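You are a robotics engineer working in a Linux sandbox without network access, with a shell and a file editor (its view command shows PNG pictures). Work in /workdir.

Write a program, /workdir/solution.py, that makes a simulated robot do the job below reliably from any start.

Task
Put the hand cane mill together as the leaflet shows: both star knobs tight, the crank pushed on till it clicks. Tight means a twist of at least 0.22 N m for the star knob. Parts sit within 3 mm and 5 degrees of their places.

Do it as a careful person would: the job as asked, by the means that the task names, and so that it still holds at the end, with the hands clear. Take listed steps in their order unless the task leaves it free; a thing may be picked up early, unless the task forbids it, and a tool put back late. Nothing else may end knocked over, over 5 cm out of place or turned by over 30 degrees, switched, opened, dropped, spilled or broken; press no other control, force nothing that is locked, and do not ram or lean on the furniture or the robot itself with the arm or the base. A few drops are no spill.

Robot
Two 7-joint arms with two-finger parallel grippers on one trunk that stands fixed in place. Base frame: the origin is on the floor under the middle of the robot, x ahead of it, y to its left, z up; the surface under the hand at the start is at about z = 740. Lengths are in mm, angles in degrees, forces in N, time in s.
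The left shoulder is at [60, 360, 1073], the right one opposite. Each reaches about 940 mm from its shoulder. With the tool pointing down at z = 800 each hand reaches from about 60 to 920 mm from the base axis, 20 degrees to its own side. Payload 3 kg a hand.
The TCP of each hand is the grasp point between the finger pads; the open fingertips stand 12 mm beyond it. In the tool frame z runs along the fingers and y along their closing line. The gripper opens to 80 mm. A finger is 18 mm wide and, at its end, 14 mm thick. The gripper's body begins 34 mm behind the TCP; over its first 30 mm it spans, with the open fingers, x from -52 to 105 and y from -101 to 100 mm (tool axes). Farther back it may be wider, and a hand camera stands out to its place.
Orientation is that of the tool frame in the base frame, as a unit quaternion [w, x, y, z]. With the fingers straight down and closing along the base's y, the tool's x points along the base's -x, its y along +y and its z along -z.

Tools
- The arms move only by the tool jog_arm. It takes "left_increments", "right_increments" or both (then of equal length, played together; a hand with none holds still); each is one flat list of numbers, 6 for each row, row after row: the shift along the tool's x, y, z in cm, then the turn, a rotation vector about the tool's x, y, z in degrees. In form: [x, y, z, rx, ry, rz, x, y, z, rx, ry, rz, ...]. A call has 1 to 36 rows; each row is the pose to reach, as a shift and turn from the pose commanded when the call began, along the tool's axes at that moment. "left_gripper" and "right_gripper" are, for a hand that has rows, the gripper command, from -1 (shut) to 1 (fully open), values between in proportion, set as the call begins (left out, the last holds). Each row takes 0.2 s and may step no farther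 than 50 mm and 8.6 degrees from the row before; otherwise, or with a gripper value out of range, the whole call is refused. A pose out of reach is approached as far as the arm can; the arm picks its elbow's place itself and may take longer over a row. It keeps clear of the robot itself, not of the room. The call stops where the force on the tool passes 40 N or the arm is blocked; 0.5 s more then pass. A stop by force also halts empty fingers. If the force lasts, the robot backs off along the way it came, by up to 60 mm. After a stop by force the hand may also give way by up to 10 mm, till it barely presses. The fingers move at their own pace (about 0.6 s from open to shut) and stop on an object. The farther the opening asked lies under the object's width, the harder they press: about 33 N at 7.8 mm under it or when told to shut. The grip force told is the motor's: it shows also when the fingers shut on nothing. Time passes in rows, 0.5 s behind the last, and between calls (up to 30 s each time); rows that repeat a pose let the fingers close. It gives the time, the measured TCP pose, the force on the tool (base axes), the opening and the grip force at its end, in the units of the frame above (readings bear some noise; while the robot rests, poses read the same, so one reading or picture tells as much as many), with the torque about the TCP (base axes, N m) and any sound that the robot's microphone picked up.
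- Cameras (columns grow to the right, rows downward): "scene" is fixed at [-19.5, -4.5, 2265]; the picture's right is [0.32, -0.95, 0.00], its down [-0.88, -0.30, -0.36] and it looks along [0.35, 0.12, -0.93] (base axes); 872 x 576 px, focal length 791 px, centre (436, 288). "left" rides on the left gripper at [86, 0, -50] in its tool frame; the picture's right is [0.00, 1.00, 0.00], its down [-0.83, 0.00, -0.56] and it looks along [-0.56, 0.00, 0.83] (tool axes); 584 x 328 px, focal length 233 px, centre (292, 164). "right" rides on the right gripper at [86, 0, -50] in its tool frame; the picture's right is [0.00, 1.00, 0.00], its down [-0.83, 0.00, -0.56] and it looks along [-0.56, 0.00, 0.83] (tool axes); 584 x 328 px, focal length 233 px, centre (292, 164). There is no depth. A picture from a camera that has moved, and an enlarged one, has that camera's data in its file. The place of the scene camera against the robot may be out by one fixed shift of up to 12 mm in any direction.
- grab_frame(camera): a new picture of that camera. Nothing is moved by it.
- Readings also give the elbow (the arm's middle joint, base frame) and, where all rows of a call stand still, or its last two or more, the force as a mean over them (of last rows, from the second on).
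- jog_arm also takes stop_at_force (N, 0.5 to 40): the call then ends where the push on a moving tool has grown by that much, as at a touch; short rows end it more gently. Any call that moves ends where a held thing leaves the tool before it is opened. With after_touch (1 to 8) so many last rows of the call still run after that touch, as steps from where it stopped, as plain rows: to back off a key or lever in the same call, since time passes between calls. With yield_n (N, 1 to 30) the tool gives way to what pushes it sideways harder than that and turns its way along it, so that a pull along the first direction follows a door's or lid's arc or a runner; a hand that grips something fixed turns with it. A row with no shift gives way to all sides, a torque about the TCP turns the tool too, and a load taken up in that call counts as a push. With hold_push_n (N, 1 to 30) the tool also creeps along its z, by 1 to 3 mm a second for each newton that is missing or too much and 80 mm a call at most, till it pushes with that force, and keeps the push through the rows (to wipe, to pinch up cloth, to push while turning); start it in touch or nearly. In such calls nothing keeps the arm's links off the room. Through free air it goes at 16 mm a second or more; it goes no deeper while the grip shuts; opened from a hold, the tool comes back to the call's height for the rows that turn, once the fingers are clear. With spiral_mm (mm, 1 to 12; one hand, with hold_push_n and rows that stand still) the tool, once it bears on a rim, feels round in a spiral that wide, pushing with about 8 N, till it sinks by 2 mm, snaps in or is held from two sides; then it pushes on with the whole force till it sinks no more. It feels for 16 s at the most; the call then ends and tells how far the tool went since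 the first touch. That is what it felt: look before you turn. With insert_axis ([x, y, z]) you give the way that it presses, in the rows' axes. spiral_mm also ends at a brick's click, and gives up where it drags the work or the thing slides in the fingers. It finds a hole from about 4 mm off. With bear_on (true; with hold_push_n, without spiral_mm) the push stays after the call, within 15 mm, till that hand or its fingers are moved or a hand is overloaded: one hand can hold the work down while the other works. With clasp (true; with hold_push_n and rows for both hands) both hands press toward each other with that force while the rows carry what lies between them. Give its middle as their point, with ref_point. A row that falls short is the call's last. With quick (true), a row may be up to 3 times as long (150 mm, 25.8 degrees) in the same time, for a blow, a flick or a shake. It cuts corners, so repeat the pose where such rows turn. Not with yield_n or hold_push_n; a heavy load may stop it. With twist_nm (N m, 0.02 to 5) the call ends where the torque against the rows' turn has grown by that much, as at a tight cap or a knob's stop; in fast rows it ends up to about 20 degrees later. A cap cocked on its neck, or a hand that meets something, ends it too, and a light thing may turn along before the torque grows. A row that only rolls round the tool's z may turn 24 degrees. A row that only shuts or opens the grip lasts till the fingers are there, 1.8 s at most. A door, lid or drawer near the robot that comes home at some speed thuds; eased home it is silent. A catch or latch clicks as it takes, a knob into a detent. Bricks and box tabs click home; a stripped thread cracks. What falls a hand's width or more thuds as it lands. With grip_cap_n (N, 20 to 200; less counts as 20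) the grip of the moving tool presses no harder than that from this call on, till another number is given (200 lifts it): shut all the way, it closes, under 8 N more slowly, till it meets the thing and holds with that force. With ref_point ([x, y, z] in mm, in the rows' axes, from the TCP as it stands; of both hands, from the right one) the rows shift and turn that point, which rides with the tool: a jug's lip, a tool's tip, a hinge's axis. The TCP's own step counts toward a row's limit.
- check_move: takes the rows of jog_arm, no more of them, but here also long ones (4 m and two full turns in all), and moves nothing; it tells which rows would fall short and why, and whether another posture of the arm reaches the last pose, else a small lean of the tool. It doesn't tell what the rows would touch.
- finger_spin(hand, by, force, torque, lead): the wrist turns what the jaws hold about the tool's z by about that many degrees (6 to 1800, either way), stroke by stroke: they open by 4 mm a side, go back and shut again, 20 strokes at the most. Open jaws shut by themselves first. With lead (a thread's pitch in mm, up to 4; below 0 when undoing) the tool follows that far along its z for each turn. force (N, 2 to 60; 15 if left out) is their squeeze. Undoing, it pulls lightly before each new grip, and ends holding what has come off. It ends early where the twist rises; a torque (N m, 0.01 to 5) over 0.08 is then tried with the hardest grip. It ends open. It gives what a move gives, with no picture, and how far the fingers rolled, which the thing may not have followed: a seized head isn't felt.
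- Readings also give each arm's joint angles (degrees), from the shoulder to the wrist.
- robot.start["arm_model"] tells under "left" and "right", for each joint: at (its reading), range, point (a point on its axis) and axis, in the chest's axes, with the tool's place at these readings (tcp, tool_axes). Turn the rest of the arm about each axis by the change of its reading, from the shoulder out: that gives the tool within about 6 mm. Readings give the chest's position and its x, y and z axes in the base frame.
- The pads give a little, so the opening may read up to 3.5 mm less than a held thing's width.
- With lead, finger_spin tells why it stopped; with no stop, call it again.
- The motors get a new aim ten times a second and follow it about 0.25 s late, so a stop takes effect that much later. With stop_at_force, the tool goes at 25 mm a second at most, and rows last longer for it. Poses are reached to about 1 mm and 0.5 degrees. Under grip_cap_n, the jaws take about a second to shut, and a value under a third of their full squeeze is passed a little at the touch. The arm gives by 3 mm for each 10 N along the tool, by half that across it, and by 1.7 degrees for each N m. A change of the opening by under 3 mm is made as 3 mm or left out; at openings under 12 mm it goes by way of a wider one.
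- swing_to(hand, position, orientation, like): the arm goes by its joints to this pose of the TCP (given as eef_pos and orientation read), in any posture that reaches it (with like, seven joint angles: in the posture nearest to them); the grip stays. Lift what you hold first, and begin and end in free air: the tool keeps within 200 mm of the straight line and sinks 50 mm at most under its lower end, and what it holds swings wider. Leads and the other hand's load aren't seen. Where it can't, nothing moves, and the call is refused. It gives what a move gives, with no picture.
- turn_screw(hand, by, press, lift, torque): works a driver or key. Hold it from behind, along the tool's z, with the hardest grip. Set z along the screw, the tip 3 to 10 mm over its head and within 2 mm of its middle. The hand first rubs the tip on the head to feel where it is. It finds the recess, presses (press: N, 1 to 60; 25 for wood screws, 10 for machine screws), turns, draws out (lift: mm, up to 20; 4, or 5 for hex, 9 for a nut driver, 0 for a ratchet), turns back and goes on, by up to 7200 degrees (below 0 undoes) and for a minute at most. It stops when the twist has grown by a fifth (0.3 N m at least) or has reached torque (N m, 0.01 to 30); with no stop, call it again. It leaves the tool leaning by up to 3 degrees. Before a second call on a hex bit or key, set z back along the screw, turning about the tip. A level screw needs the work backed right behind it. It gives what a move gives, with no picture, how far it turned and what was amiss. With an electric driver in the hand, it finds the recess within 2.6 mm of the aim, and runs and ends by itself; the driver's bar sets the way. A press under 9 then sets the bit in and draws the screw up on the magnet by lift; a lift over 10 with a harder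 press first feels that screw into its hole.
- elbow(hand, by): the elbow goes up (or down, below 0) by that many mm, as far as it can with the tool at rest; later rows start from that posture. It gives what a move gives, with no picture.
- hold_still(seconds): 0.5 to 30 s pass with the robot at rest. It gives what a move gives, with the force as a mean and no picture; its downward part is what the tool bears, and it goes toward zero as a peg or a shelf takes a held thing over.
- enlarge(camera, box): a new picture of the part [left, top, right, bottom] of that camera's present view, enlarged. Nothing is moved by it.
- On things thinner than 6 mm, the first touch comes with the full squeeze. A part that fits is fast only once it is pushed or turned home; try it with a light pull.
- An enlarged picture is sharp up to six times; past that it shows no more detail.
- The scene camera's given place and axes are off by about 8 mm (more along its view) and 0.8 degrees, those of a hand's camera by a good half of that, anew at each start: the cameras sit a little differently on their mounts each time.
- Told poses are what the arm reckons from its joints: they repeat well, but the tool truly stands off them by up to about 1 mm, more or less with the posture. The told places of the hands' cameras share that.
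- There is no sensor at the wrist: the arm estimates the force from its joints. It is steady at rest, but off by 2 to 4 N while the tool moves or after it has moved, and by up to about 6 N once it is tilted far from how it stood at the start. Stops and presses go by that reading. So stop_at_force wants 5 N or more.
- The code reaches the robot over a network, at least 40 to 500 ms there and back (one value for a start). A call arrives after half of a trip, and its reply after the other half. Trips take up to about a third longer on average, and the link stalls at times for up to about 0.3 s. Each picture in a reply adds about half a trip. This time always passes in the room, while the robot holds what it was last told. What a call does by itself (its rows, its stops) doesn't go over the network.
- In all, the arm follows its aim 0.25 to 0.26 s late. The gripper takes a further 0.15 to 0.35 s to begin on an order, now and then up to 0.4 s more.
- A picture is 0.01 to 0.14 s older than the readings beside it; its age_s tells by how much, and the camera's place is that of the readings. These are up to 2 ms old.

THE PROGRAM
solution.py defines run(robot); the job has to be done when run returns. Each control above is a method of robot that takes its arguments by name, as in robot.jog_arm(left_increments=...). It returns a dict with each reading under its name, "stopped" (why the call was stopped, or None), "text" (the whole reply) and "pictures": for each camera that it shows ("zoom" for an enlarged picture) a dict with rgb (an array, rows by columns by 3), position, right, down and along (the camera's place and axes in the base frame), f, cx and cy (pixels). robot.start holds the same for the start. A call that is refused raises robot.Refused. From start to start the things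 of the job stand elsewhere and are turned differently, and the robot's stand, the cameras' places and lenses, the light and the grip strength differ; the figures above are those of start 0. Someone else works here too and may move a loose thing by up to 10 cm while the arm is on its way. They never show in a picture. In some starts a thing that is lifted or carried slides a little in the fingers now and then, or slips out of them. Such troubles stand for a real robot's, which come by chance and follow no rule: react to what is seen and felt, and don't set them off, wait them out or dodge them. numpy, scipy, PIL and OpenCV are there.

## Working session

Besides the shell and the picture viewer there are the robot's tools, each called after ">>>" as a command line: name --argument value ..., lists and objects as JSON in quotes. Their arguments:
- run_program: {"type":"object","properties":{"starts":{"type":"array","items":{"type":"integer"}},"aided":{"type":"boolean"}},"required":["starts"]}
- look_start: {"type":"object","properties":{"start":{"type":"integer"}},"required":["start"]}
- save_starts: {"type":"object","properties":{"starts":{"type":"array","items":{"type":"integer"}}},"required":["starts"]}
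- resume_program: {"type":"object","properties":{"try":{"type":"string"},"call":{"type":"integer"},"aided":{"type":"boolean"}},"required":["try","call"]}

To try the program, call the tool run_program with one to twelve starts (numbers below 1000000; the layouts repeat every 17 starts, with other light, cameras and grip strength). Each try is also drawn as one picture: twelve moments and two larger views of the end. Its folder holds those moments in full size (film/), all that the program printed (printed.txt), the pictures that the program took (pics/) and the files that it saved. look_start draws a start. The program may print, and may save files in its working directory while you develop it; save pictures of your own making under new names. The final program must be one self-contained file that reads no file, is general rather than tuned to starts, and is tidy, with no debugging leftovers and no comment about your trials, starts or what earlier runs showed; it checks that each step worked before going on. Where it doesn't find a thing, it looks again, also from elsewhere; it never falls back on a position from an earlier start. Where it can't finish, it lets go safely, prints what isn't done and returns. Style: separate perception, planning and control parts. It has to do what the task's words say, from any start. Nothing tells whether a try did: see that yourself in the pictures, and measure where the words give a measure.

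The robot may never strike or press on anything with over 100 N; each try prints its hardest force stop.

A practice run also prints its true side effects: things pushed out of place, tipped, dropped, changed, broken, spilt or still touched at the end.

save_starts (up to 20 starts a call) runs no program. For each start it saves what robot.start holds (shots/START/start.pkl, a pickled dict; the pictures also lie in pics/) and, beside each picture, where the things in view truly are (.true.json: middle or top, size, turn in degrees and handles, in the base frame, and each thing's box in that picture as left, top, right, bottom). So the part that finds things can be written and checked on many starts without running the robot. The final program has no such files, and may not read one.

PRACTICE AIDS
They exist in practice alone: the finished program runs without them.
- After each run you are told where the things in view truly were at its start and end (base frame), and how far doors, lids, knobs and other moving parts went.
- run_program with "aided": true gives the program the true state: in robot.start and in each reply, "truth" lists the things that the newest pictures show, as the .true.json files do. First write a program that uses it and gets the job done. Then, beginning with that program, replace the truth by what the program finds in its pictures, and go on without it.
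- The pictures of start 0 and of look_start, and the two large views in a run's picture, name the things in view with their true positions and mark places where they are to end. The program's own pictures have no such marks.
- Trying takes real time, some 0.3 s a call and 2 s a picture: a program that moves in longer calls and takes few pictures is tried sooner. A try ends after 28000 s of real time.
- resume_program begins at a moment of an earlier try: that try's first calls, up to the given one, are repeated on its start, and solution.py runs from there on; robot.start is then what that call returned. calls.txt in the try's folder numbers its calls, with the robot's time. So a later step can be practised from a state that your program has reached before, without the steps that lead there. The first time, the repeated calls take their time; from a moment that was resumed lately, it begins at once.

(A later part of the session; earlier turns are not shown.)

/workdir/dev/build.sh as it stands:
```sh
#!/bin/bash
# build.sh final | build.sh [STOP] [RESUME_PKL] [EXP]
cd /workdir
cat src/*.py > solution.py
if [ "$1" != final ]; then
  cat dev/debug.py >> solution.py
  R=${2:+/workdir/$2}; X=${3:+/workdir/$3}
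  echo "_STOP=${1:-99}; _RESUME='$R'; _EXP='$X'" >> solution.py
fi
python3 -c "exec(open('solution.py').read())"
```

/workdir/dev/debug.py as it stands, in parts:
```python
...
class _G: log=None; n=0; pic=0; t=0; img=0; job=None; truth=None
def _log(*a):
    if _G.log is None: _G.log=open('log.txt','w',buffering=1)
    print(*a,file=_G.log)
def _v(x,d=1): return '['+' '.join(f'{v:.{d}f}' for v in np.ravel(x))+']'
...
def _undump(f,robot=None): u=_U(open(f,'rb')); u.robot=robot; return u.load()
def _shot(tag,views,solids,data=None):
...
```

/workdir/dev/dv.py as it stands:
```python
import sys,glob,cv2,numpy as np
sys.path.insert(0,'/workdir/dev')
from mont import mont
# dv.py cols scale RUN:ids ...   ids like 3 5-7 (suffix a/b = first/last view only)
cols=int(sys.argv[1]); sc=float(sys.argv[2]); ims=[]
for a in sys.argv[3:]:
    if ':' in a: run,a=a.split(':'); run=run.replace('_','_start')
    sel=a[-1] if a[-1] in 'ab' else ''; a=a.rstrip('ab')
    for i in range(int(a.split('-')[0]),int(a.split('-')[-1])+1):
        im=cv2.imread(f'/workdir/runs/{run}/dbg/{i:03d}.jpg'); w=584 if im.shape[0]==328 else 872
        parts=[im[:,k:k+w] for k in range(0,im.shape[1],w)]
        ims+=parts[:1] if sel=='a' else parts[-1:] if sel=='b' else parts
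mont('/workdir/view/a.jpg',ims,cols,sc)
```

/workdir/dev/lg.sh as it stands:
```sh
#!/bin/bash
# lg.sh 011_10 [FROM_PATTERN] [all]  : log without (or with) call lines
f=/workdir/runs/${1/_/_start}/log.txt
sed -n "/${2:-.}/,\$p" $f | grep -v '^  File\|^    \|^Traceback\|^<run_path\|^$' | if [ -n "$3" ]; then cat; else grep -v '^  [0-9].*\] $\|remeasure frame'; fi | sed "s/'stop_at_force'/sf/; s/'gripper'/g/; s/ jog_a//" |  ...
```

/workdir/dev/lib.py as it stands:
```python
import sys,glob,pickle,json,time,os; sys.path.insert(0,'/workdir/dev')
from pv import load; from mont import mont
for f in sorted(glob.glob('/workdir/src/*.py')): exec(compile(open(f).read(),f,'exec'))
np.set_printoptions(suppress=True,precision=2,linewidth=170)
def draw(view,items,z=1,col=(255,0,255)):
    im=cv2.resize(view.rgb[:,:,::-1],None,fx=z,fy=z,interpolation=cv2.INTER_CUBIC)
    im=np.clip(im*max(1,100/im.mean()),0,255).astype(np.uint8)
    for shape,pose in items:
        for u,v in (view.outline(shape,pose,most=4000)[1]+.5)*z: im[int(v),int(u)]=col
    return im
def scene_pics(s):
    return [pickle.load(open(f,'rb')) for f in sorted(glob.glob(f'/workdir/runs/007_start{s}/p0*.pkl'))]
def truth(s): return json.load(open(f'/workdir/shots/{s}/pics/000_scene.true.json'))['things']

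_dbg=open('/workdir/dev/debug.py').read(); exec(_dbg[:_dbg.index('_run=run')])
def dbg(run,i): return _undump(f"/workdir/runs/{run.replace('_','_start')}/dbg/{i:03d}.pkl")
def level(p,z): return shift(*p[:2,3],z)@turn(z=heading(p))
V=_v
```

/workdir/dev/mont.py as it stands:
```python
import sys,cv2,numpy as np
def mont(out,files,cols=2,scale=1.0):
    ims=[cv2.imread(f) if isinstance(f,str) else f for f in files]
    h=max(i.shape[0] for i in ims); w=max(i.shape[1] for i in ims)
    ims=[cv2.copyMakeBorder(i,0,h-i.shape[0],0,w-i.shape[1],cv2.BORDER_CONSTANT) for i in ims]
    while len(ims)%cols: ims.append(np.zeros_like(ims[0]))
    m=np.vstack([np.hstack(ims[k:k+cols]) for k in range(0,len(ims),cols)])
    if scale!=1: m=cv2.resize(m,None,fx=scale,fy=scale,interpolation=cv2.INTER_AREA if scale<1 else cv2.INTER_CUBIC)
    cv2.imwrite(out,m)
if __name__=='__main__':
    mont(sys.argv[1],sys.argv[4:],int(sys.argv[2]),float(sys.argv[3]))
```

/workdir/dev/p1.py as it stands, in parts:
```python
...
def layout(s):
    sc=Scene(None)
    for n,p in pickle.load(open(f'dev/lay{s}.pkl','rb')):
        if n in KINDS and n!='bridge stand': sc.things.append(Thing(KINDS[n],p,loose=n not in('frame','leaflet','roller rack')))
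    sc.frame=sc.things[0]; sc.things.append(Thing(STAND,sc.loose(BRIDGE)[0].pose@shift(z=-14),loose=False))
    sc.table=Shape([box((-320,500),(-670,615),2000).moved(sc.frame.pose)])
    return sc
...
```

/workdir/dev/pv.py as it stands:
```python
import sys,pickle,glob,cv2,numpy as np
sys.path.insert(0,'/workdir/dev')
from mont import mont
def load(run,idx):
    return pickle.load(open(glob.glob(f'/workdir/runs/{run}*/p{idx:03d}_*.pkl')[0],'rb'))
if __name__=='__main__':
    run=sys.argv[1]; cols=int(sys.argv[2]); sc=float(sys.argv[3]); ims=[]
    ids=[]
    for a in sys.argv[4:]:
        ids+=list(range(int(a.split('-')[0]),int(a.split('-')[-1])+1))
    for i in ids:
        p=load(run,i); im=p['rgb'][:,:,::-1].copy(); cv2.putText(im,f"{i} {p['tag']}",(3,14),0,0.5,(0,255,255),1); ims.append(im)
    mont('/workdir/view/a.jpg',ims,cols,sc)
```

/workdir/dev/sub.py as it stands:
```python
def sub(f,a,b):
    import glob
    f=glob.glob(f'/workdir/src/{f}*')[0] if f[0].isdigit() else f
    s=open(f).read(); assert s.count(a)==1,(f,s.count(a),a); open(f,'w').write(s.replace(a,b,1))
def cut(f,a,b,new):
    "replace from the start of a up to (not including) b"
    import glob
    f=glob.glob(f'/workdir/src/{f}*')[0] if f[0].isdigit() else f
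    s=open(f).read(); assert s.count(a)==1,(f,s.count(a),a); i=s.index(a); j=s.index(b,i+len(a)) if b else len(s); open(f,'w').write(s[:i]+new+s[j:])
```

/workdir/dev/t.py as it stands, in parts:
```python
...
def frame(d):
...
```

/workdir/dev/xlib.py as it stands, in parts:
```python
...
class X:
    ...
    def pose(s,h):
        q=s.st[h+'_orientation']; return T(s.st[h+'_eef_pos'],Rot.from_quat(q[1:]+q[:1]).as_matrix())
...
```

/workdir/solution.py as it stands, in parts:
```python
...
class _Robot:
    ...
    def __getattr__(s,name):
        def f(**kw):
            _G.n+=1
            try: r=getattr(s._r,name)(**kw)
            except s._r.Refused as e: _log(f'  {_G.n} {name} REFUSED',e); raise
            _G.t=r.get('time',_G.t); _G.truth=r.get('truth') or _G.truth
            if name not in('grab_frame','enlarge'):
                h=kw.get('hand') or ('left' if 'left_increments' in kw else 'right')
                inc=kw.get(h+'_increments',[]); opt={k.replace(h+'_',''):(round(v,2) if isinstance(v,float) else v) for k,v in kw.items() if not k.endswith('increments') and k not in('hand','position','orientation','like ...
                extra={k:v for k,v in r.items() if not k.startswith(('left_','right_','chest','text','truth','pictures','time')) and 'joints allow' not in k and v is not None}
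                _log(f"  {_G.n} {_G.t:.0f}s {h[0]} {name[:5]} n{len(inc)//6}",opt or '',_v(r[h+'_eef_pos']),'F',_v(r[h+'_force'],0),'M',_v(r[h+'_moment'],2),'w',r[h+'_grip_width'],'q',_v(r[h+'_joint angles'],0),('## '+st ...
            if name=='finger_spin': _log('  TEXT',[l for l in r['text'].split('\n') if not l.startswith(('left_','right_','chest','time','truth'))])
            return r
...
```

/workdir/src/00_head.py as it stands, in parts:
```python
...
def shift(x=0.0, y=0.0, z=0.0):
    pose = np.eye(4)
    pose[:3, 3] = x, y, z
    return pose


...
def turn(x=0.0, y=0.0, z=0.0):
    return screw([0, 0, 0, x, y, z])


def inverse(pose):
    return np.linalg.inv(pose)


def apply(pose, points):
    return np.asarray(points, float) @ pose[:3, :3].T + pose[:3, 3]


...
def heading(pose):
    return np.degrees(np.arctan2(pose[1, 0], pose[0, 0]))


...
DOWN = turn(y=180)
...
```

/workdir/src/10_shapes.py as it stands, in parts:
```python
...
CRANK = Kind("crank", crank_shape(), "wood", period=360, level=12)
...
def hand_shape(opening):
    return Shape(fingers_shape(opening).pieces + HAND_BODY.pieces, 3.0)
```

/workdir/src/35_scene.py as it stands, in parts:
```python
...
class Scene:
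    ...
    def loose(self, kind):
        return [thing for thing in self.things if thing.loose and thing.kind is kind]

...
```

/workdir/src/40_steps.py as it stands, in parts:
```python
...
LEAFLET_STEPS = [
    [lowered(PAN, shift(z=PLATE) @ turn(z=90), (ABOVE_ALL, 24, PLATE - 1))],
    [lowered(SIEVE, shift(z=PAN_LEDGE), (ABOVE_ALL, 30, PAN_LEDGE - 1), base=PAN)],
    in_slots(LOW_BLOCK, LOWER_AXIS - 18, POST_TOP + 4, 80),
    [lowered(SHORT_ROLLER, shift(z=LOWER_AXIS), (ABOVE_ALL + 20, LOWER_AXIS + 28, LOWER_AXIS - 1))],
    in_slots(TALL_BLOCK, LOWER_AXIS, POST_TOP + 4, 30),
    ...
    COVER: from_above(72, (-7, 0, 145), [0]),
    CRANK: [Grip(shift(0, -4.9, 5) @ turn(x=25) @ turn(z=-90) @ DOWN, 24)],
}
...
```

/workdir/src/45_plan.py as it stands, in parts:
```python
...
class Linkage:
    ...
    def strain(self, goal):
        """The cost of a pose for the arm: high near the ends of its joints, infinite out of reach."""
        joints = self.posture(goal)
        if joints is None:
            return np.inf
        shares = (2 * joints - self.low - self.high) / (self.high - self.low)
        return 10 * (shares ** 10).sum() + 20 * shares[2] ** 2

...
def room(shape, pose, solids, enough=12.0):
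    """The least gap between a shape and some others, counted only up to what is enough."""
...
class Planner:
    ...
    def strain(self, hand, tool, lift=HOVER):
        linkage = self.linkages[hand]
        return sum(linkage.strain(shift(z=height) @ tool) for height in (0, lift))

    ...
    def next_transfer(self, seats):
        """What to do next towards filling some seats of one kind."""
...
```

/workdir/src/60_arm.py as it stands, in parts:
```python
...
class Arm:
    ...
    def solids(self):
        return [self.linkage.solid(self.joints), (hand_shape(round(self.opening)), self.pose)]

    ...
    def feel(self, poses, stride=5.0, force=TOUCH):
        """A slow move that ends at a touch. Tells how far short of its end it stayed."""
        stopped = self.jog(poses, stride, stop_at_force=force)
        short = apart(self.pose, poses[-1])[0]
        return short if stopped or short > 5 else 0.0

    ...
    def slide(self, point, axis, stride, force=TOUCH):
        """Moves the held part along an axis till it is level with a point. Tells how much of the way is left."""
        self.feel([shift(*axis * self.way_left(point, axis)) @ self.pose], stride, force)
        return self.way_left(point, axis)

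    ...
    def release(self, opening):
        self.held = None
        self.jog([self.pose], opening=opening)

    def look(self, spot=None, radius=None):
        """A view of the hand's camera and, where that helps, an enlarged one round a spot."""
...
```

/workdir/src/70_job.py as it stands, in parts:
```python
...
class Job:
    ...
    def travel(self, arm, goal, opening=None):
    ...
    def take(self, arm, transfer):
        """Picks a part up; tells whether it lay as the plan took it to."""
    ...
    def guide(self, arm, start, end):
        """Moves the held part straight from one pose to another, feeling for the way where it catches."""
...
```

```bash
cd /workdir && sed -i "s/and 'joints allow' not in k and v is not None/and 'joints allow' not in k and not k.startswith('stopped in') and name!='elbow' and v is not None/; /TEXT/d; s/('## '+str(extra))/('## '+str(extra).replace('the force on the tool changed by as much as was asked','TOUCH').replace('; the commanded pose is now the measured one','').replace('''; the commanded pose now lies on the row's line, as far along as the tool got''',''))/" dev/debug.py;  dev/lg.sh 020_7 | sed '/STEP 11/,$d' | grep -v TEXT; dev/lg.sh 020_7 'STEP 11' all; grep -o "^  [0-9]* \|'heard[^,]*" runs/020_start7/log.txt | grep -B1 heard
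```

```text
==== STEP 9 star knob call 342 t 0
PLAN star knob left seat from [486 -302] to [596 110 905] cost 3+0 w 32.5 lean 0
inspect star k  0.66 [-2.8 2.8 -0.0 -0.0 0.0 0.1] truth-est [-0.0 -0.6 0.2] tilt 0 <1>
held star k 0.59 [-0.2 -0.0 0.1 0.1 0.4 -0.0] truth-est [-0.5 0.2 0.0] tilt 0 <2>
held star k 0.59 [-0.1 -0.0 0.1 0.1 0.1 -0.0] truth-est [0.1 -0.0 -0.3] tilt 0 <3>
  362 638s l n5 {sf: 8.0} [596.0 111.2 936.7] F [0 0 1] M [-0.03 -0.02 0.12] w 33.3 q [22 17 3 118 -1 45 -63] ## {'stopped': "stopped in row 5 (left hand): the force on t
  363 705s l finge n0 {'by': 1800, 'force': 15, 'torque': 0.3, 'lead': 1.25} [596.0 109.9 933.4] F [0 -0 0] M [0.05 0.12 -0.28] w 51.7 q [-8 21 34 117 -16 47 -183] ## {'f
  364 771s l finge n0 {'by': 1800, 'force': 15, 'torque': 0.3, 'lead': 1.25} [596.0 109.9 929.6] F [0 0 -0] M [0.04 -0.13 -0.05] w 51.7 q [-18 24 45 117 -24 48 -209] ## {
  365 808s l finge n0 {'by': 1800, 'force': 15, 'torque': 0.3, 'lead': 1.25} [596.2 110.3 928.6] F [-0 -0 0] M [0.23 -0.13 0.00] w 51.7 q [3 19 22 118 -10 45 -72] ## {'st
remeasure star k False 0.61 [0.0 0.0 0.0 -0.0 0.0 -0.0] truth-est [-0.1 0.4 1.1] tilt 0 <4>
PLAN star knob right seat from [663 -51] to [558 -9 905] cost 3+0 w 32.5 lean 0
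inspect star k  0.62 [-1.5 -2.4 -0.0 -0.0 -0.0 0.4] truth-est [0.2 0.6 0.2] tilt 0 <5>
held star k 0.61 [-0.0 0.0 -0.0 -0.0 0.3 0.0] truth-est [0.4 -0.4 -0.5] tilt 1 <6>
held star k 0.63 [-0.1 0.0 -0.1 0.0 0.1 0.0] truth-est [0.5 0.4 0.5] tilt 0 <7>
  388 841s r n5 {sf: 8.0} [558.0 -6.9 937.1] F [1 -0 -1] M [-0.05 0.02 -0.17] w 33.3 q [39 20 -4 113 3 47 -59] ## {'stopped': "stopped in row 5 (right hand): the force on
  389 911s r finge n0 {'by': 1800, 'force': 15, 'torque': 0.3, 'lead': 1.25} [558.0 -7.6 933.5] F [1 -1 -1] M [-0.11 -0.05 -0.06] w 51.7 q [75 26 -42 113 23 48 119] ## {'
  390 979s r finge n0 {'by': 1800, 'force': 15, 'torque': 0.3, 'lead': 1.25} [558.0 -7.9 930.4] F [-0 1 -2] M [-0.22 0.00 -0.17] w 51.7 q [77 27 -44 113 25 48 118] ## {'f
  391 1006s r finge n0 {'by': 1800, 'force': 15, 'torque': 0.3, 'lead': 1.25} [558.1 -7.4 929.9] F [1 1 -0] M [-0.14 -0.05 -0.12] w 51.7 q [62 22 -28 114 14 46 62] ## {'s
remeasure star k True 0.57 [-0.0 0.3 0.4 0.5 -0.3 -2.8] truth-est [0.3 -0.7 0.6] tilt 0 <8>
==== STEP 10 gear cover call 395 t 1008.9
PLAN gear cover left seat from [450 450] to [573 145 750] cost 4+0 w 72 lean 0
inspect gear c  0.56 [0.3 -0.7 0.0 0.0 -0.0 -0.3] truth-est [-0.2 -0.3 0.4] tilt 0 <9>
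held gear c 0.59 [-0.6 0.0 -0.1 -0.0 -0.2 -0.0] truth-est [-0.1 1.0 0.6] tilt 0 <10>
held gear c 0.70 [-0.3 -0.0 -0.1 -0.1 0.5 0.0] truth-est [0.1 0.8 1.1] tilt 0 <11>
held gear c 0.64 [-0.2 -0.0 -0.0 -0.0 0.2 0.1] truth-est [0.4 0.6 1.1] tilt 0 <12>
remeasure gear c True 0.62 [-0.0 0.5 -1.3 0.1 0.6 -0.0] truth-est [0.0 -0.1 0.9] tilt 0 <13>
==== STEP 11 crank call 422 t 1054.0
PLAN crank right seat from [748 -258] to [580 -32 861] cost 5+1 w 24 lean 25
  424 1057s l n8  [573.2 151.6 1079.9] F [0 -0 -1] M [0.14 -0.01 0.00] w 78.9 q [9 1 14 116 -0 63 -65] 
  425 1060s l swing n0  [99.7 690.3 1133.2] F [0 1 -1] M [0.12 -0.08 -0.16] w 78.9 q [-81 -42 -2 147 -1 74 -22] 
  426 1063s r swing n0  [615.1 -281.2 1080.0] F [1 0 -2] M [-0.07 -0.06 -0.12] w 39.8 q [0 2 8 115 -0 63 87] 
  427 1066s r n13 {g: -0.05} [748.9 -264.0 821.9] F [1 1 -0] M [-0.16 -0.01 -0.16] w 39.8 q [-6 47 12 88 21 52 67] 
inspect crank  0.56 [2.8 -5.7 -0.0 -0.0 -0.0 0.5] truth-est [0.2 -1.4 1.2] tilt 88 <14>
  430 1071s r n16 {sf: 8.0} [752.6 -268.0 756.8] F [1 2 1] M [-0.14 0.04 0.11] w 39.8 q [-6 55 11 83 21 49 65] 
  431 1072s r n1 {'grip_cap_n': 200, g: -1.0} [752.7 -268.0 756.8] F [1 1 0] M [-0.16 0.02 0.07] w 23.5 q [-6 55 11 83 21 49 65] 
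  432 1074s r n5  [752.2 -267.7 821.2] F [1 1 -4] M [-0.06 0.18 -0.32] w 23.5 q [-6 48 11 85 21 54 67] 
  433 1077s r n14  [582.1 -82.1 866.2] F [0 1 -2] M [0.12 0.00 -0.13] w 23.5 q [5 24 21 124 33 28 82] 
held crank 0.57 [-3.0 0.0 1.6 0.5 3.0 -0.4] truth-est [-0.2 0.6 3.0] tilt 91 <15>
remeasure frame True 0.69 [-0.4 1.8 0.1 -0.0 -0.0 -0.0]  
  435 1078s r n2 {sf: 8.0} [581.5 -78.6 868.0] F [1 1 -2] M [-0.11 0.15 -0.03] w 23.5 q [8 24 18 124 29 28 88] 
  436 1079s r n1 {sf: 8.0} [582.7 -78.8 868.8] F [0 1 -2] M [-0.22 0.04 -0.14] w 23.5 q [8 24 18 123 29 28 88] 
  437 1080s r n1 {sf: 8.0} [581.3 -78.4 868.2] F [1 1 -2] M [-0.13 0.10 -0.11] w 23.5 q [8 24 18 124 29 28 88] 
  438 1080s r n1 {sf: 8.0} [582.2 -78.3 869.1] F [2 0 -3] M [-0.09 0.20 -0.10] w 23.5 q [8 24 18 123 29 28 88] 
  439 1081s r n1 {sf: 8.0} [581.1 -78.1 868.6] F [2 0 -3] M [-0.04 0.25 -0.07] w 23.5 q [8 24 18 124 29 28 88] 
  440 1084s r n9 {sf: 8.0} [580.6 -56.6 868.5] F [2 1 -3] M [-0.08 0.06 0.02] w 23.5 q [11 25 18 122 28 28 91] 
held crank 0.62 [-0.1 0.0 0.0 0.3 -0.3 -0.1] truth-est [-0.7 0.4 2.3] tilt 88 <16>
remeasure frame False 0.69 [-0.0 0.0 0.0 -0.0 -0.0 -0.0]  
  442 1085s r n2 {sf: 8.0} [581.0 -56.2 868.7] F [2 1 -3] M [-0.03 0.08 -0.01] w 23.5 q [11 25 18 122 28 27 90] 
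  443 1087s r n5 {sf: 8.0} [581.0 -48.2 867.0] F [1 -0 -4] M [0.01 0.09 -0.17] w 23.5 q [12 25 18 121 28 27 91] ## {'stopped': "stopped in row 5 (right hand): the force o
  444 1090s r n3 {'hold_push_n': 8.0, 'spiral_mm': 3, 'insert_axis': [0.9259989193768539, -0.008967278228987985, 0.3774196460626596]} [580.6 -31.9 865.1] F [0 0 -2] M [-0
  445 1092s r n6 {sf: 8.0} [581.3 -44.5 865.7] F [1 1 -3] M [-0.04 0.12 -0.24] w 23.5 q [12 26 18 121 28 28 91] 
  446 1096s r n20 {sf: 8} [581.1 -31.9 864.8] F [0 0 -2] M [-0.09 0.07 -0.06] w 23.5 q [14 27 17 120 27 27 92] ## {'stopped': "stopped in row 19 (right hand): the force o
  447 1098s r n7 {sf: 8} [581.2 -31.9 864.8] F [0 -0 -2] M [-0.06 0.08 -0.07] w 23.5 q [14 27 17 120 27 27 92] ## {'stopped': "stopped in row 6 (right hand): the force on
  448 1100s r n7 {sf: 8} [581.2 -31.9 864.8] F [1 0 -2] M [-0.17 0.20 -0.02] w 23.5 q [14 27 17 120 27 27 93] ## {'stopped': "stopped in row 6 (right hand): the force on 
  449 1102s r n7 {sf: 8} [581.2 -31.9 864.7] F [0 -0 -2] M [-0.08 0.14 0.00] w 23.5 q [14 27 17 120 27 27 92] ## {'stopped': "stopped in row 6 (right hand): the force on 
  450 1103s r n7 {sf: 8} [581.2 -31.9 864.7] F [0 -0 -1] M [-0.12 0.16 0.03] w 23.5 q [14 27 17 120 27 27 92] ## {'stopped': "stopped in row 5 (right hand): the force on 
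  451 1105s r n1 {g: -0.22} [581.2 -31.9 864.7] F [0 1 -1] M [-0.10 0.08 0.00] w 31.3 q [14 27 17 120 27 27 92] ## {'heard': 'thud'}
  452 1107s r n8  [581.4 -32.3 961.4] F [1 2 -1] M [-0.19 -0.09 -0.01] w 31.3 q [14 16 16 119 25 38 98] 
remeasure crank False 0.52 [-0.0 0.0 0.0 -0.0 0.0 -0.0] truth-est [-74.6 20.7 -108.0] tilt 88 <17>
!! SETBACK the place is out of the arm's reach
  451 
'heard': 'thud'}
```

```bash
cd /workdir; grep '^  444' runs/020_start7/log.txt | cut -c200-600; ls runs/020_start7/film; dev/py dev/dv.py 3 1 020_7:14-17
```

```text
q [13 27 17 120 27 27 93] ## {'stopped': 'stopped in row 3 (right hand): it sank and bears again, or is held from two sides; the commanded pose is now the measured one', 'the right tool went since the first touch': [-0.4, 16.0, -2.5], 'stopped in row 3 (right hand)': 'it sank and bears again, or is held from two sides; the commanded pose is now the measured one'}
00_522s.png
01_550s.png
02_581s.png
03_611s.png
04_705s.png
05_771s.png
06_810s.png
07_911s.png
08_979s.png
09_1009s.png
10_1054s.png
11_1107s.png
```

View /workdir/view/a.jpg

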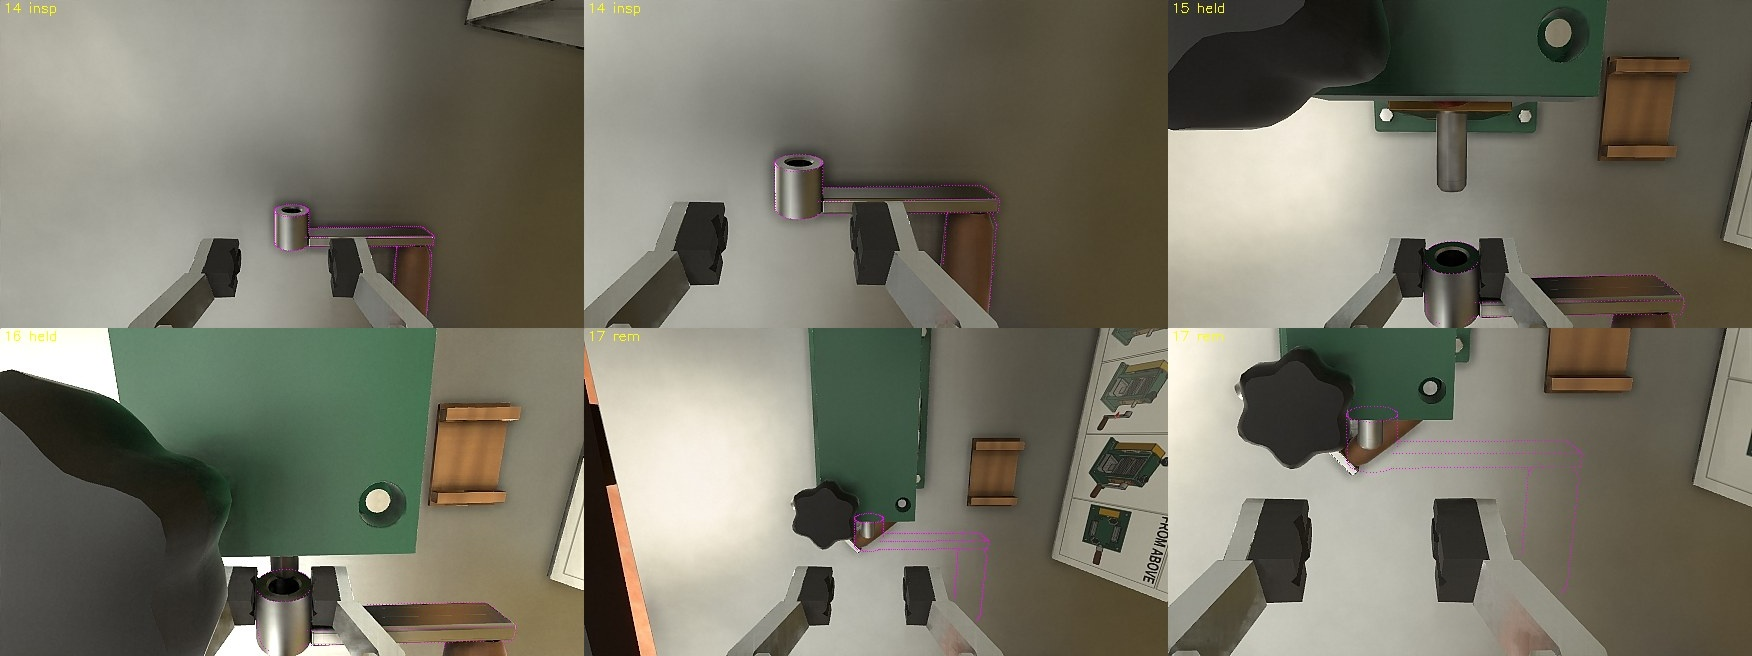

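```bash
cd /workdir && cat > dev/x1.py <<'E'
arm=job.arms['right']; arm.reply=robot.start; arm.pose=arm.measured; F=job.scene.frame
def show(tag):
    v=arm.look(apply(F.pose,(0,-95,121)),40); _shot(tag,v[-1:],[],0)
    robot.grab_frame(camera='right')
    _log('@',tag,[(t['name'],_v(apply(inverse(F.pose),t['centre'])),t['tilt']) for t in _G.truth if t['name'] in('crank','long roller')])
show('a'); _log('@',[t for t in _G.truth if t['name']=='crank'])
for f in (15,22,30):
    arm.feel([shift(*F.pose[:3,1]*12)@arm.pose],1,f)
    if 'click' in arm.reply.get('heard',''): break
show('b')
arm.feel([shift(*F.pose[:3,1]*8)@arm.pose],1,10); show('c')
arm.release(34); show('d'); robot.hold_still(seconds=2); show('e');  robot.hold_still(seconds=2); show('f')
E
bash dev/build.sh 99 runs/020_start7/state11_c422.pkl dev/x1.py
```

```text
(no output)
```

>>> resume_program --try "020_start7" --call 446 --aided true

```text
start 7: the program ran to its end; ended at 1131 s after 25 calls; force stops 1, the hardest at 43 N; side effects: none; picture: runs/021_start7/film.png
truly, at the start (base frame, mm): juice pan middle [439.0, 226.0, 752.0], turned 17.0 degrees; pulp sieve middle [685.0, 520.0, 750.0], turned -71.0 degrees; low bearing block middle [505.0, -106.0, 749.0], turned 118.0 degrees; tall bearing block middle [634.0, -236.0, 764.0], turned 61.0 degrees; pinned bearing block middle [535.0, -452.0, 755.0], turned -138.0 degrees; rubber buffer middle [803.0, -204.0, 748.0], turned 17.0 degrees; low bearing block middle [773.0, -128.0, 749.0], turned -68.0 degrees; tall bearing block middle [625.0, -120.0, 764.0], turned -142.0 degrees; pinned bearing block middle [800.0, 49.0, 755.0], turned 168.0 degrees; rubber buffer middle [498.0, -183.0, 748.0], turned -122.0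 degrees; short roller middle [639.0, 290.0, 776.0], turned 6.0 degrees; long roller middle [724.0, 285.0, 776.0], turned 6.0 degrees; bridge plate middle [739.0, -3.0, 759.0], turned -88.0 degrees; gear cover middle [697.0, 119.0, 811.0], turned -14.0 degrees; star knob middle [664.0, -53.0, 754.0], turned -121.0 degrees; star knob middle [487.0, -307.0, 754.0], turned 146.0 degrees
truly, at the end (base frame, mm): juice pan middle [578.0, 49.0, 762.0], turned 92.0 degrees; pulp sieve middle [578.0, 49.0, 772.0], turned -88.0 degrees; tall bearing block middle [575.0, 110.0, 836.0], turned -88.0 degrees; pinned bearing block middle [575.0, 110.0, 876.0], turned -88.0 degrees; rubber buffer middle [574.0, 110.0, 887.0], turned -16.0 degrees; short roller middle [577.0, 61.0, 812.0], turned 2.0 degrees; long roller middle [577.0, 50.0, 861.0], turned 2.0 degrees; bridge plate middle [578.0, 50.0, 901.0], turned -88.0 degrees; gear cover middle [574.0, 144.0, 821.0], turned -87.0 degrees; star knob middle [558.0, -8.0, 920.0], turned 174.0 degrees; star knob middle [596.0, 110.0, 920.0], turned 180.0 degrees; crank middle [550.0, -38.0, 756.0], turned -47.0 degrees; plate rest middle [739.0, -3.0, 747.0], turned -88.0 degrees; roller rest middle [682.0, 283.0, 759.0], turned -84.0 degrees; cane mill leaflet middle [936.0, 91.0, 873.0], turned -90.0 degrees
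filled 16 cpu 1 wall 56 rss 113
```

```bash
cd /workdir && W=400 dev/lg.sh 021_7 . all;  dev/py dev/dv.py 3 0.8 021_7:1-6
```

```text
@ a [('long roller', '[-0.2 1.0 121.1]', 90), ('crank', '[43.9 -124.9 120.1]', 90)]
@ [{'name': 'crank', 'centre': [626.0, -73.0, 860.0], 'size': [112.0, 24.0, 94.0], 'yaw': 2.0, 'tilt': 90, 'foot_top_z': [848.0, 873.0]}]
  426 1114s r n13 {sf: 15} [580.0 -31.4 864.4] F [0 -0 -2] M [0.09 0.08 -0.10] w 23.5 q [20 26 11 120 32 26 89] ## {'stopped': "stopped in row 10 (right hand): TOUCH"}
  427 1117s r n13 {sf: 22} [580.2 -31.3 864.4] F [0 -1 -1] M [-0.03 0.05 -0.09] w 23.1 q [20 26 11 120 32 26 89] ## {'stopped': "stopped in row 13 (right hand): TOUCH"}
  428 1120s r n12 {sf: 30} [580.6 -31.0 864.3] F [-5 -28 1] M [-0.06 0.05 0.23] w 23.5 q [20 26 11 120 31 26 90] 
@ b [('long roller', '[-0.2 1.0 121.1]', 90), ('crank', '[44.9 -124.9 120.1]', 90)]
  432 1122s r n8 {sf: 10} [580.7 -31.2 864.4] F [-1 -5 -1] M [-0.05 0.13 -0.07] w 23.1 q [20 26 11 120 31 26 90] ## {'stopped': 'stopped in row 7 (right hand): the force on the tool passed its limit at 43 N (the readings are from after the stop)', 'stops so far': '1, the hardest at 43 N'}
@ c [('long roller', '[-0.2 1.0 121.1]', 90), ('crank', '[44.9 -124.9 120.1]', 90)]
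  436 1124s r n1 {g: -0.15} [580.4 -31.1 864.5] F [2 -1 -2] M [0.01 0.08 -0.07] w 34.3 q [20 26 11 120 31 26 90] ## {'heard': 'thud', 'stops so far': '1, the hardest at 43 N'}
@ d [('long roller', '[-0.2 -0.0 121.1]', 90), ('crank', '[-30.6 -86.9 16.1]', 88)]
  440 1127s r hold_ n0 {'seconds': 2} [580.5 -31.3 864.5] F [1 0 -2] M [0.01 0.07 -0.09] w 34.3 q [20 26 11 120 31 26 90] ## {'stops so far': '1, the hardest at 43 N'}
@ e [('long roller', '[-0.2 -0.0 121.1]', 90), ('crank', '[-30.6 -86.9 16.1]', 88)]
  444 1130s r hold_ n0 {'seconds': 2} [580.5 -31.3 864.5] F [2 0 -1] M [-0.04 0.08 -0.09] w 34.3 q [20 26 11 120 31 26 90] ## {'stops so far': '1, the hardest at 43 N'}
@ f [('long roller', '[-0.2 -0.0 121.1]', 90), ('crank', '[-30.6 -86.9 16.1]', 88)]
```

View /workdir/view/a.jpg

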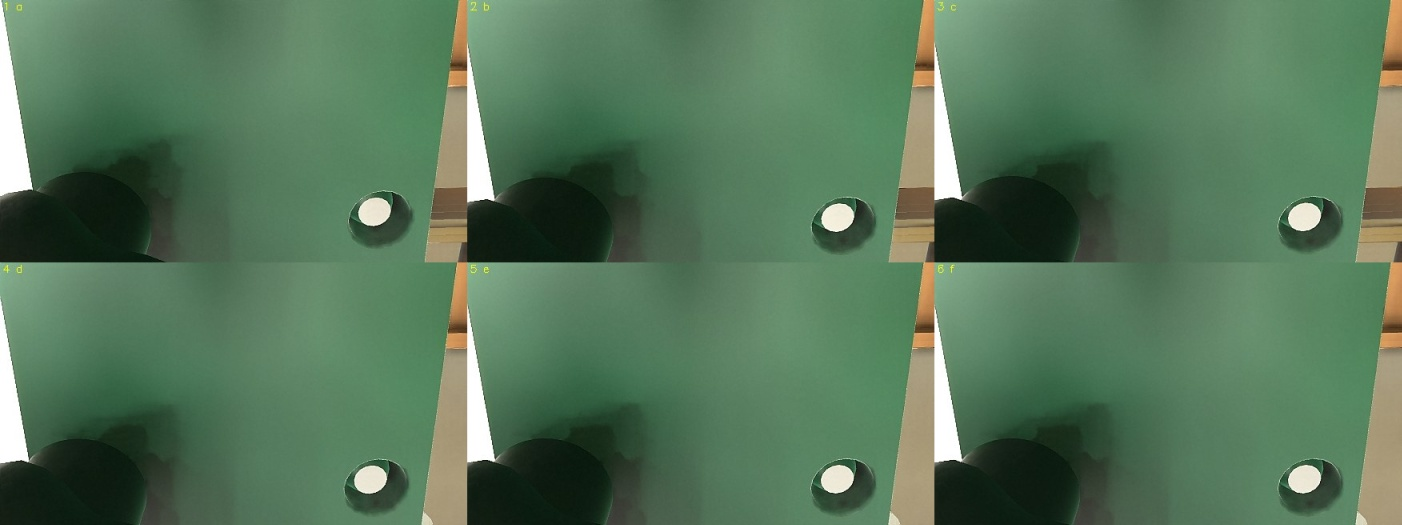

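```bash
cd /workdir; dev/py - <<'E'
from p1 import *
import lib
job=lib._undump(glob.glob('runs/020_start7/state11*')[0]); sc=job.scene; th=sc.loose(CRANK)[0]; S=sc.solids(th)
frames=[layout(s).frame.pose for s in range(12)]
print([V([*f[:2,3],heading(f)],0) for f in frames])
for roll in(0,20,30,40,50,60):
  for tilt in(5,10,15,20,25):
    z0=7.5; t=np.radians(tilt); y0=-17+(9.6+(7.7-z0)*np.sin(t))/np.cos(t)
    g=shift(0,y0,z0)@turn(x=tilt)@turn(z=-90)@DOWN
    far=next((y for y in np.arange(-70,-100,-.5) if room(hand_shape(24),sc.frame.pose@shift(0,y,121)@turn(y=roll)@g,S,2)>0),None)
    if far and far>-79:
        print(roll,tilt,round(y0,1),'mouth max',far,' '.join(''.join(h[0] for h in L if all(np.isfinite(L[h].strain(f@shift(0,y,121)@turn(y=roll)@g)) for y in(-76,-127))) or '-' for f in frames))
E
```

```text
['[546 193 -4]', '[542 95 0]', '[602 184 -2]', '[561 251 1]', '[511 148 -0]', '[615 175 4]', '[601 36 4]', '[576 67 2]', '[595 189 2]', '[586 67 1]', '[562 188 6]', '[552 153 -2]']
0 20 -6.7 mouth max -75.5 l lr lr l lr lr lr lr lr lr lr lr
0 25 -6.3 mouth max -76.5 l lr lr l lr lr lr lr lr lr lr lr
20 20 -6.7 mouth max -75.5 l lr l l l lr r lr l lr lr l
20 25 -6.3 mouth max -76.5 l l l l l lr r lr l lr l l
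30 20 -6.7 mouth max -75.5 l l l l l lr r r l r l l
30 25 -6.3 mouth max -76.5 l l l l l l r r l - l l
40 10 -7.2 mouth max -76.5 l lr l l l l r r l r l l
40 15 -7.0 mouth max -74.5 l l l l l - r r l r l l
40 20 -6.7 mouth max -75.5 l l l l l - r r l - l l
40 25 -6.3 mouth max -76.5 l l l l l - r - l - l l
50 10 -7.2 mouth max -76.0 l l - l l - r r l - l l
50 15 -7.0 mouth max -74.5 l - - l l - r r - r l l
50 20 -6.7 mouth max -75.5 l - - l l - r - - - l l
50 25 -6.3 mouth max -76.5 l - - l l - r - - - l l
60 10 -7.2 mouth max -75.5 l - - l l - - - - - - -
60 15 -7.0 mouth max -74.5 l - - l l - - - - - - -
60 20 -6.7 mouth max -75.5 l - - l l - - - - - - -
60 25 -6.3 mouth max -76.5 l - - l l - - - - - - -
```

```bash
cd /workdir && dev/py - <<'E'
from sub import *
sub('40','shift(0, -4.9, 5) @ turn(x=25)','shift(0, -7, 8) @ turn(x=21)')
E
cat > dev/x1.py <<'E'
F=job.scene.frame; seat=LEAFLET_STEPS[11][0]
tr=job.planner.next_transfer([seat]); arm=job.arms[tr.hand]
def show(tag):
    v=arm.look(apply(F.pose,(0,-105,121)),40); _shot(tag,v[:1],[],0)
    robot.grab_frame(camera=arm.hand)
    _log('@',tag,[(t['name'],_v(apply(inverse(F.pose),t['centre'])),t['tilt'],t['size']) for t in _G.truth if t['name'] in('crank','long roller')])
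job.take(arm,tr)
P=lambda y:F.pose@shift(0,y,121)
job.travel(arm,P(-127)@inverse(arm.within)); show('0')
job.guide(arm,P(-127),P(-105)); show('1'); job.guide(arm,P(-105),P(-90)); show('2')
arm.slide(P(-62)[:3,3],F.pose[:3,1],1,8); show('3')
if 'click' not in arm.reply.get('heard',''): arm.slide(P(-60)[:3,3],F.pose[:3,1],1,32)
show('4')
arm.release(34); show('d'); robot.hold_still(seconds=2); show('e')
E
bash dev/build.sh 99 runs/020_start7/state11_c422.pkl dev/x1.py
```

```text
(no output)
```

>>> resume_program --try "020_start7" --call 422 --aided true

```text
start 7: the program ran to its end; ended at 1102 s after 44 calls; force stops 0; side effects: mill top is still touched; picture: runs/022_start7/film.png
truly, at the start (base frame, mm): juice pan middle [439.0, 226.0, 752.0], turned 17.0 degrees; pulp sieve middle [685.0, 520.0, 750.0], turned -71.0 degrees; low bearing block middle [505.0, -106.0, 749.0], turned 118.0 degrees; tall bearing block middle [634.0, -236.0, 764.0], turned 61.0 degrees; pinned bearing block middle [535.0, -452.0, 755.0], turned -138.0 degrees; rubber buffer middle [803.0, -204.0, 748.0], turned 17.0 degrees; low bearing block middle [773.0, -128.0, 749.0], turned -68.0 degrees; tall bearing block middle [625.0, -120.0, 764.0], turned -142.0 degrees; pinned bearing block middle [800.0, 49.0, 755.0], turned 168.0 degrees; rubber buffer middle [498.0, -183.0, 748.0], turned -122.0 degrees; short roller middle [639.0, 290.0, 776.0], turned 6.0 degrees; long roller middle [724.0, 285.0, 776.0], turned 6.0 degrees; bridge plate middle [739.0, -3.0, 759.0], turned -88.0 degrees; gear cover middle [697.0, 119.0, 811.0], turned -14.0 degrees; star knob middle [664.0, -53.0, 754.0], turned -121.0 degrees; star knob middle [487.0, -307.0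, 754.0], turned 146.0 degrees
truly, at the end (base frame, mm): juice pan middle [578.0, 49.0, 762.0], turned 92.0 degrees; pulp sieve middle [578.0, 49.0, 772.0], turned -88.0 degrees; tall bearing block middle [575.0, 110.0, 836.0], turned -88.0 degrees; pinned bearing block middle [575.0, 110.0, 876.0], turned -88.0 degrees; rubber buffer middle [575.0, 110.0, 887.0], turned -16.0 degrees; short roller middle [577.0, 61.0, 812.0], turned 2.0 degrees; long roller middle [577.0, 50.0, 861.0], turned -178.0 degrees; bridge plate middle [578.0, 50.0, 901.0], turned -88.0 degrees; gear cover middle [574.0, 144.0, 821.0], turned -87.0 degrees; star knob middle [558.0, -8.0, 920.0], turned 174.0 degrees; star knob middle [596.0, 110.0, 920.0], turned 180.0 degrees; crank middle [582.0, -74.0, 817.0], turned -180.0 degrees; plate rest middle [739.0, -3.0, 747.0], turned -88.0 degrees; roller rest middle [682.0, 283.0, 759.0], turned -84.0 degrees; cane mill leaflet middle [936.0, 91.0, 873.0], turned -90.0 degrees
filled 16 cpu 1 wall 90 rss 140
```

```bash
cd /workdir && W=260 dev/lg.sh 022_7 . all | grep -v ' n[12] {sf' | tail -20;  dev/py dev/dv.py 3 0.8 022_7:2-7
```

```text
  425 1064s r swing n0  [614.9 -283.1 1079.9] F [1 0 -2] M [-0.11 -0.05 -0.11] w 39.8 q [1 2 7 115 -0 63 87] 
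  426 1067s r n13 {g: -0.05} [749.1 -266.4 825.3] F [1 1 -0] M [-0.20 -0.08 -0.16] w 39.8 q [-5 46 10 88 17 50 70] 
inspect crank  0.59 [2.6 -5.4 -0.0 -0.0 -0.0 0.5] truth-est [0.4 -1.6 1.2] tilt 88 <1>
  429 1071s r n15 {sf: 8.0} [753.2 -268.8 759.3] F [1 1 -0] M [-0.10 0.08 0.08] w 39.8 q [-4 54 10 84 17 47 68] 
  430 1072s r n1 {'grip_cap_n': 200, g: -1.0} [752.9 -269.2 759.3] F [0 0 -0] M [-0.10 0.04 0.05] w 23.5 q [-4 54 10 84 17 47 68] 
  431 1074s r n5  [752.3 -270.0 824.6] F [1 1 -4] M [-0.01 0.18 -0.25] w 23.5 q [-5 47 10 87 18 52 69] 
  432 1077s r n14  [582.5 -83.5 868.5] F [0 1 -2] M [0.10 0.00 -0.13] w 23.5 q [8 24 18 123 26 29 89] 
@ 0 [('long roller', '[-0.3 -2.0 121.1]', 90, [49.0, 49.0, 195.0]), ('crank', '[43.0 -174.9 121.1]', 90, [112.0, 24.0, 94.0])]
  441 1084s r n10 {sf: 8.0} [581.8 -61.1 868.0] F [2 0 -3] M [0.14 0.11 0.01] w 23.5 q [10 25 18 122 25 28 92] 
@ 1 [('long roller', '[-0.3 -2.0 121.1]', 90, [49.0, 49.0, 195.0]), ('crank', '[43.9 -152.9 121.1]', 90, [112.0, 24.0, 94.0])]
  447 1088s r n6 {sf: 8.0} [580.0 -46.8 868.2] F [2 0 -3] M [-0.08 0.12 -0.09] w 23.5 q [12 25 18 121 25 28 94] 
@ 2 [('long roller', '[-0.3 -2.0 121.1]', 90, [49.0, 49.0, 195.0]), ('crank', '[42.4 -138.8 121.1]', 90, [112.0, 24.0, 94.0])]
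  451 1092s r n29 {sf: 8} [580.5 -34.0 868.0] F [1 -2 -5] M [-0.01 0.06 0.03] w 23.5 q [13 26 17 120 24 28 95] ## {'stopped': "stopped in row 17 (right hand): TOUCH"}
@ 3 [('long roller', '[0.8 0.9 121.1]', 90, [49.0, 49.0, 195.0]), ('crank', '[43.9 -124.9 121.1]', 90, [112.0, 24.0, 94.0])]
  455 1097s r n18 {sf: 32} [580.9 -32.0 867.8] F [1 -2 -4] M [-0.07 0.10 -0.08] w 23.5 q [14 26 17 119 24 28 96] ## {'stopped': "stopped in row 18 (right hand): TOUCH", 'heard': 'snap'}
@ 4 [('long roller', '[0.8 0.9 121.1]', 90, [49.0, 49.0, 195.0]), ('crank', '[45.0 -123.9 120.1]', 90, [112.0, 24.0, 94.0])]
  459 1098s r n1 {g: -0.15} [579.9 -31.4 869.8] F [2 0 -1] M [0.12 0.12 -0.21] w 33.7 q [13 26 17 120 24 28 96] 
@ d [('long roller', '[0.8 -0.1 121.1]', 90, [49.0, 49.0, 195.0]), ('crank', '[-26.1 -124.1 85.1]', 90, [112.0, 24.0, 94.0])]
  463 1101s r hold_ n0 {'seconds': 2} [580.0 -31.4 869.6] F [1 1 -1] M [0.12 0.11 -0.22] w 33.7 q [13 26 17 120 24 28 96] 
@ e [('long roller', '[-0.2 -0.0 121.1]', 90, [49.0, 49.0, 195.0]), ('crank', '[-0.0 -124.1 77.1]', 90, [112.0, 24.0, 94.0])]
```

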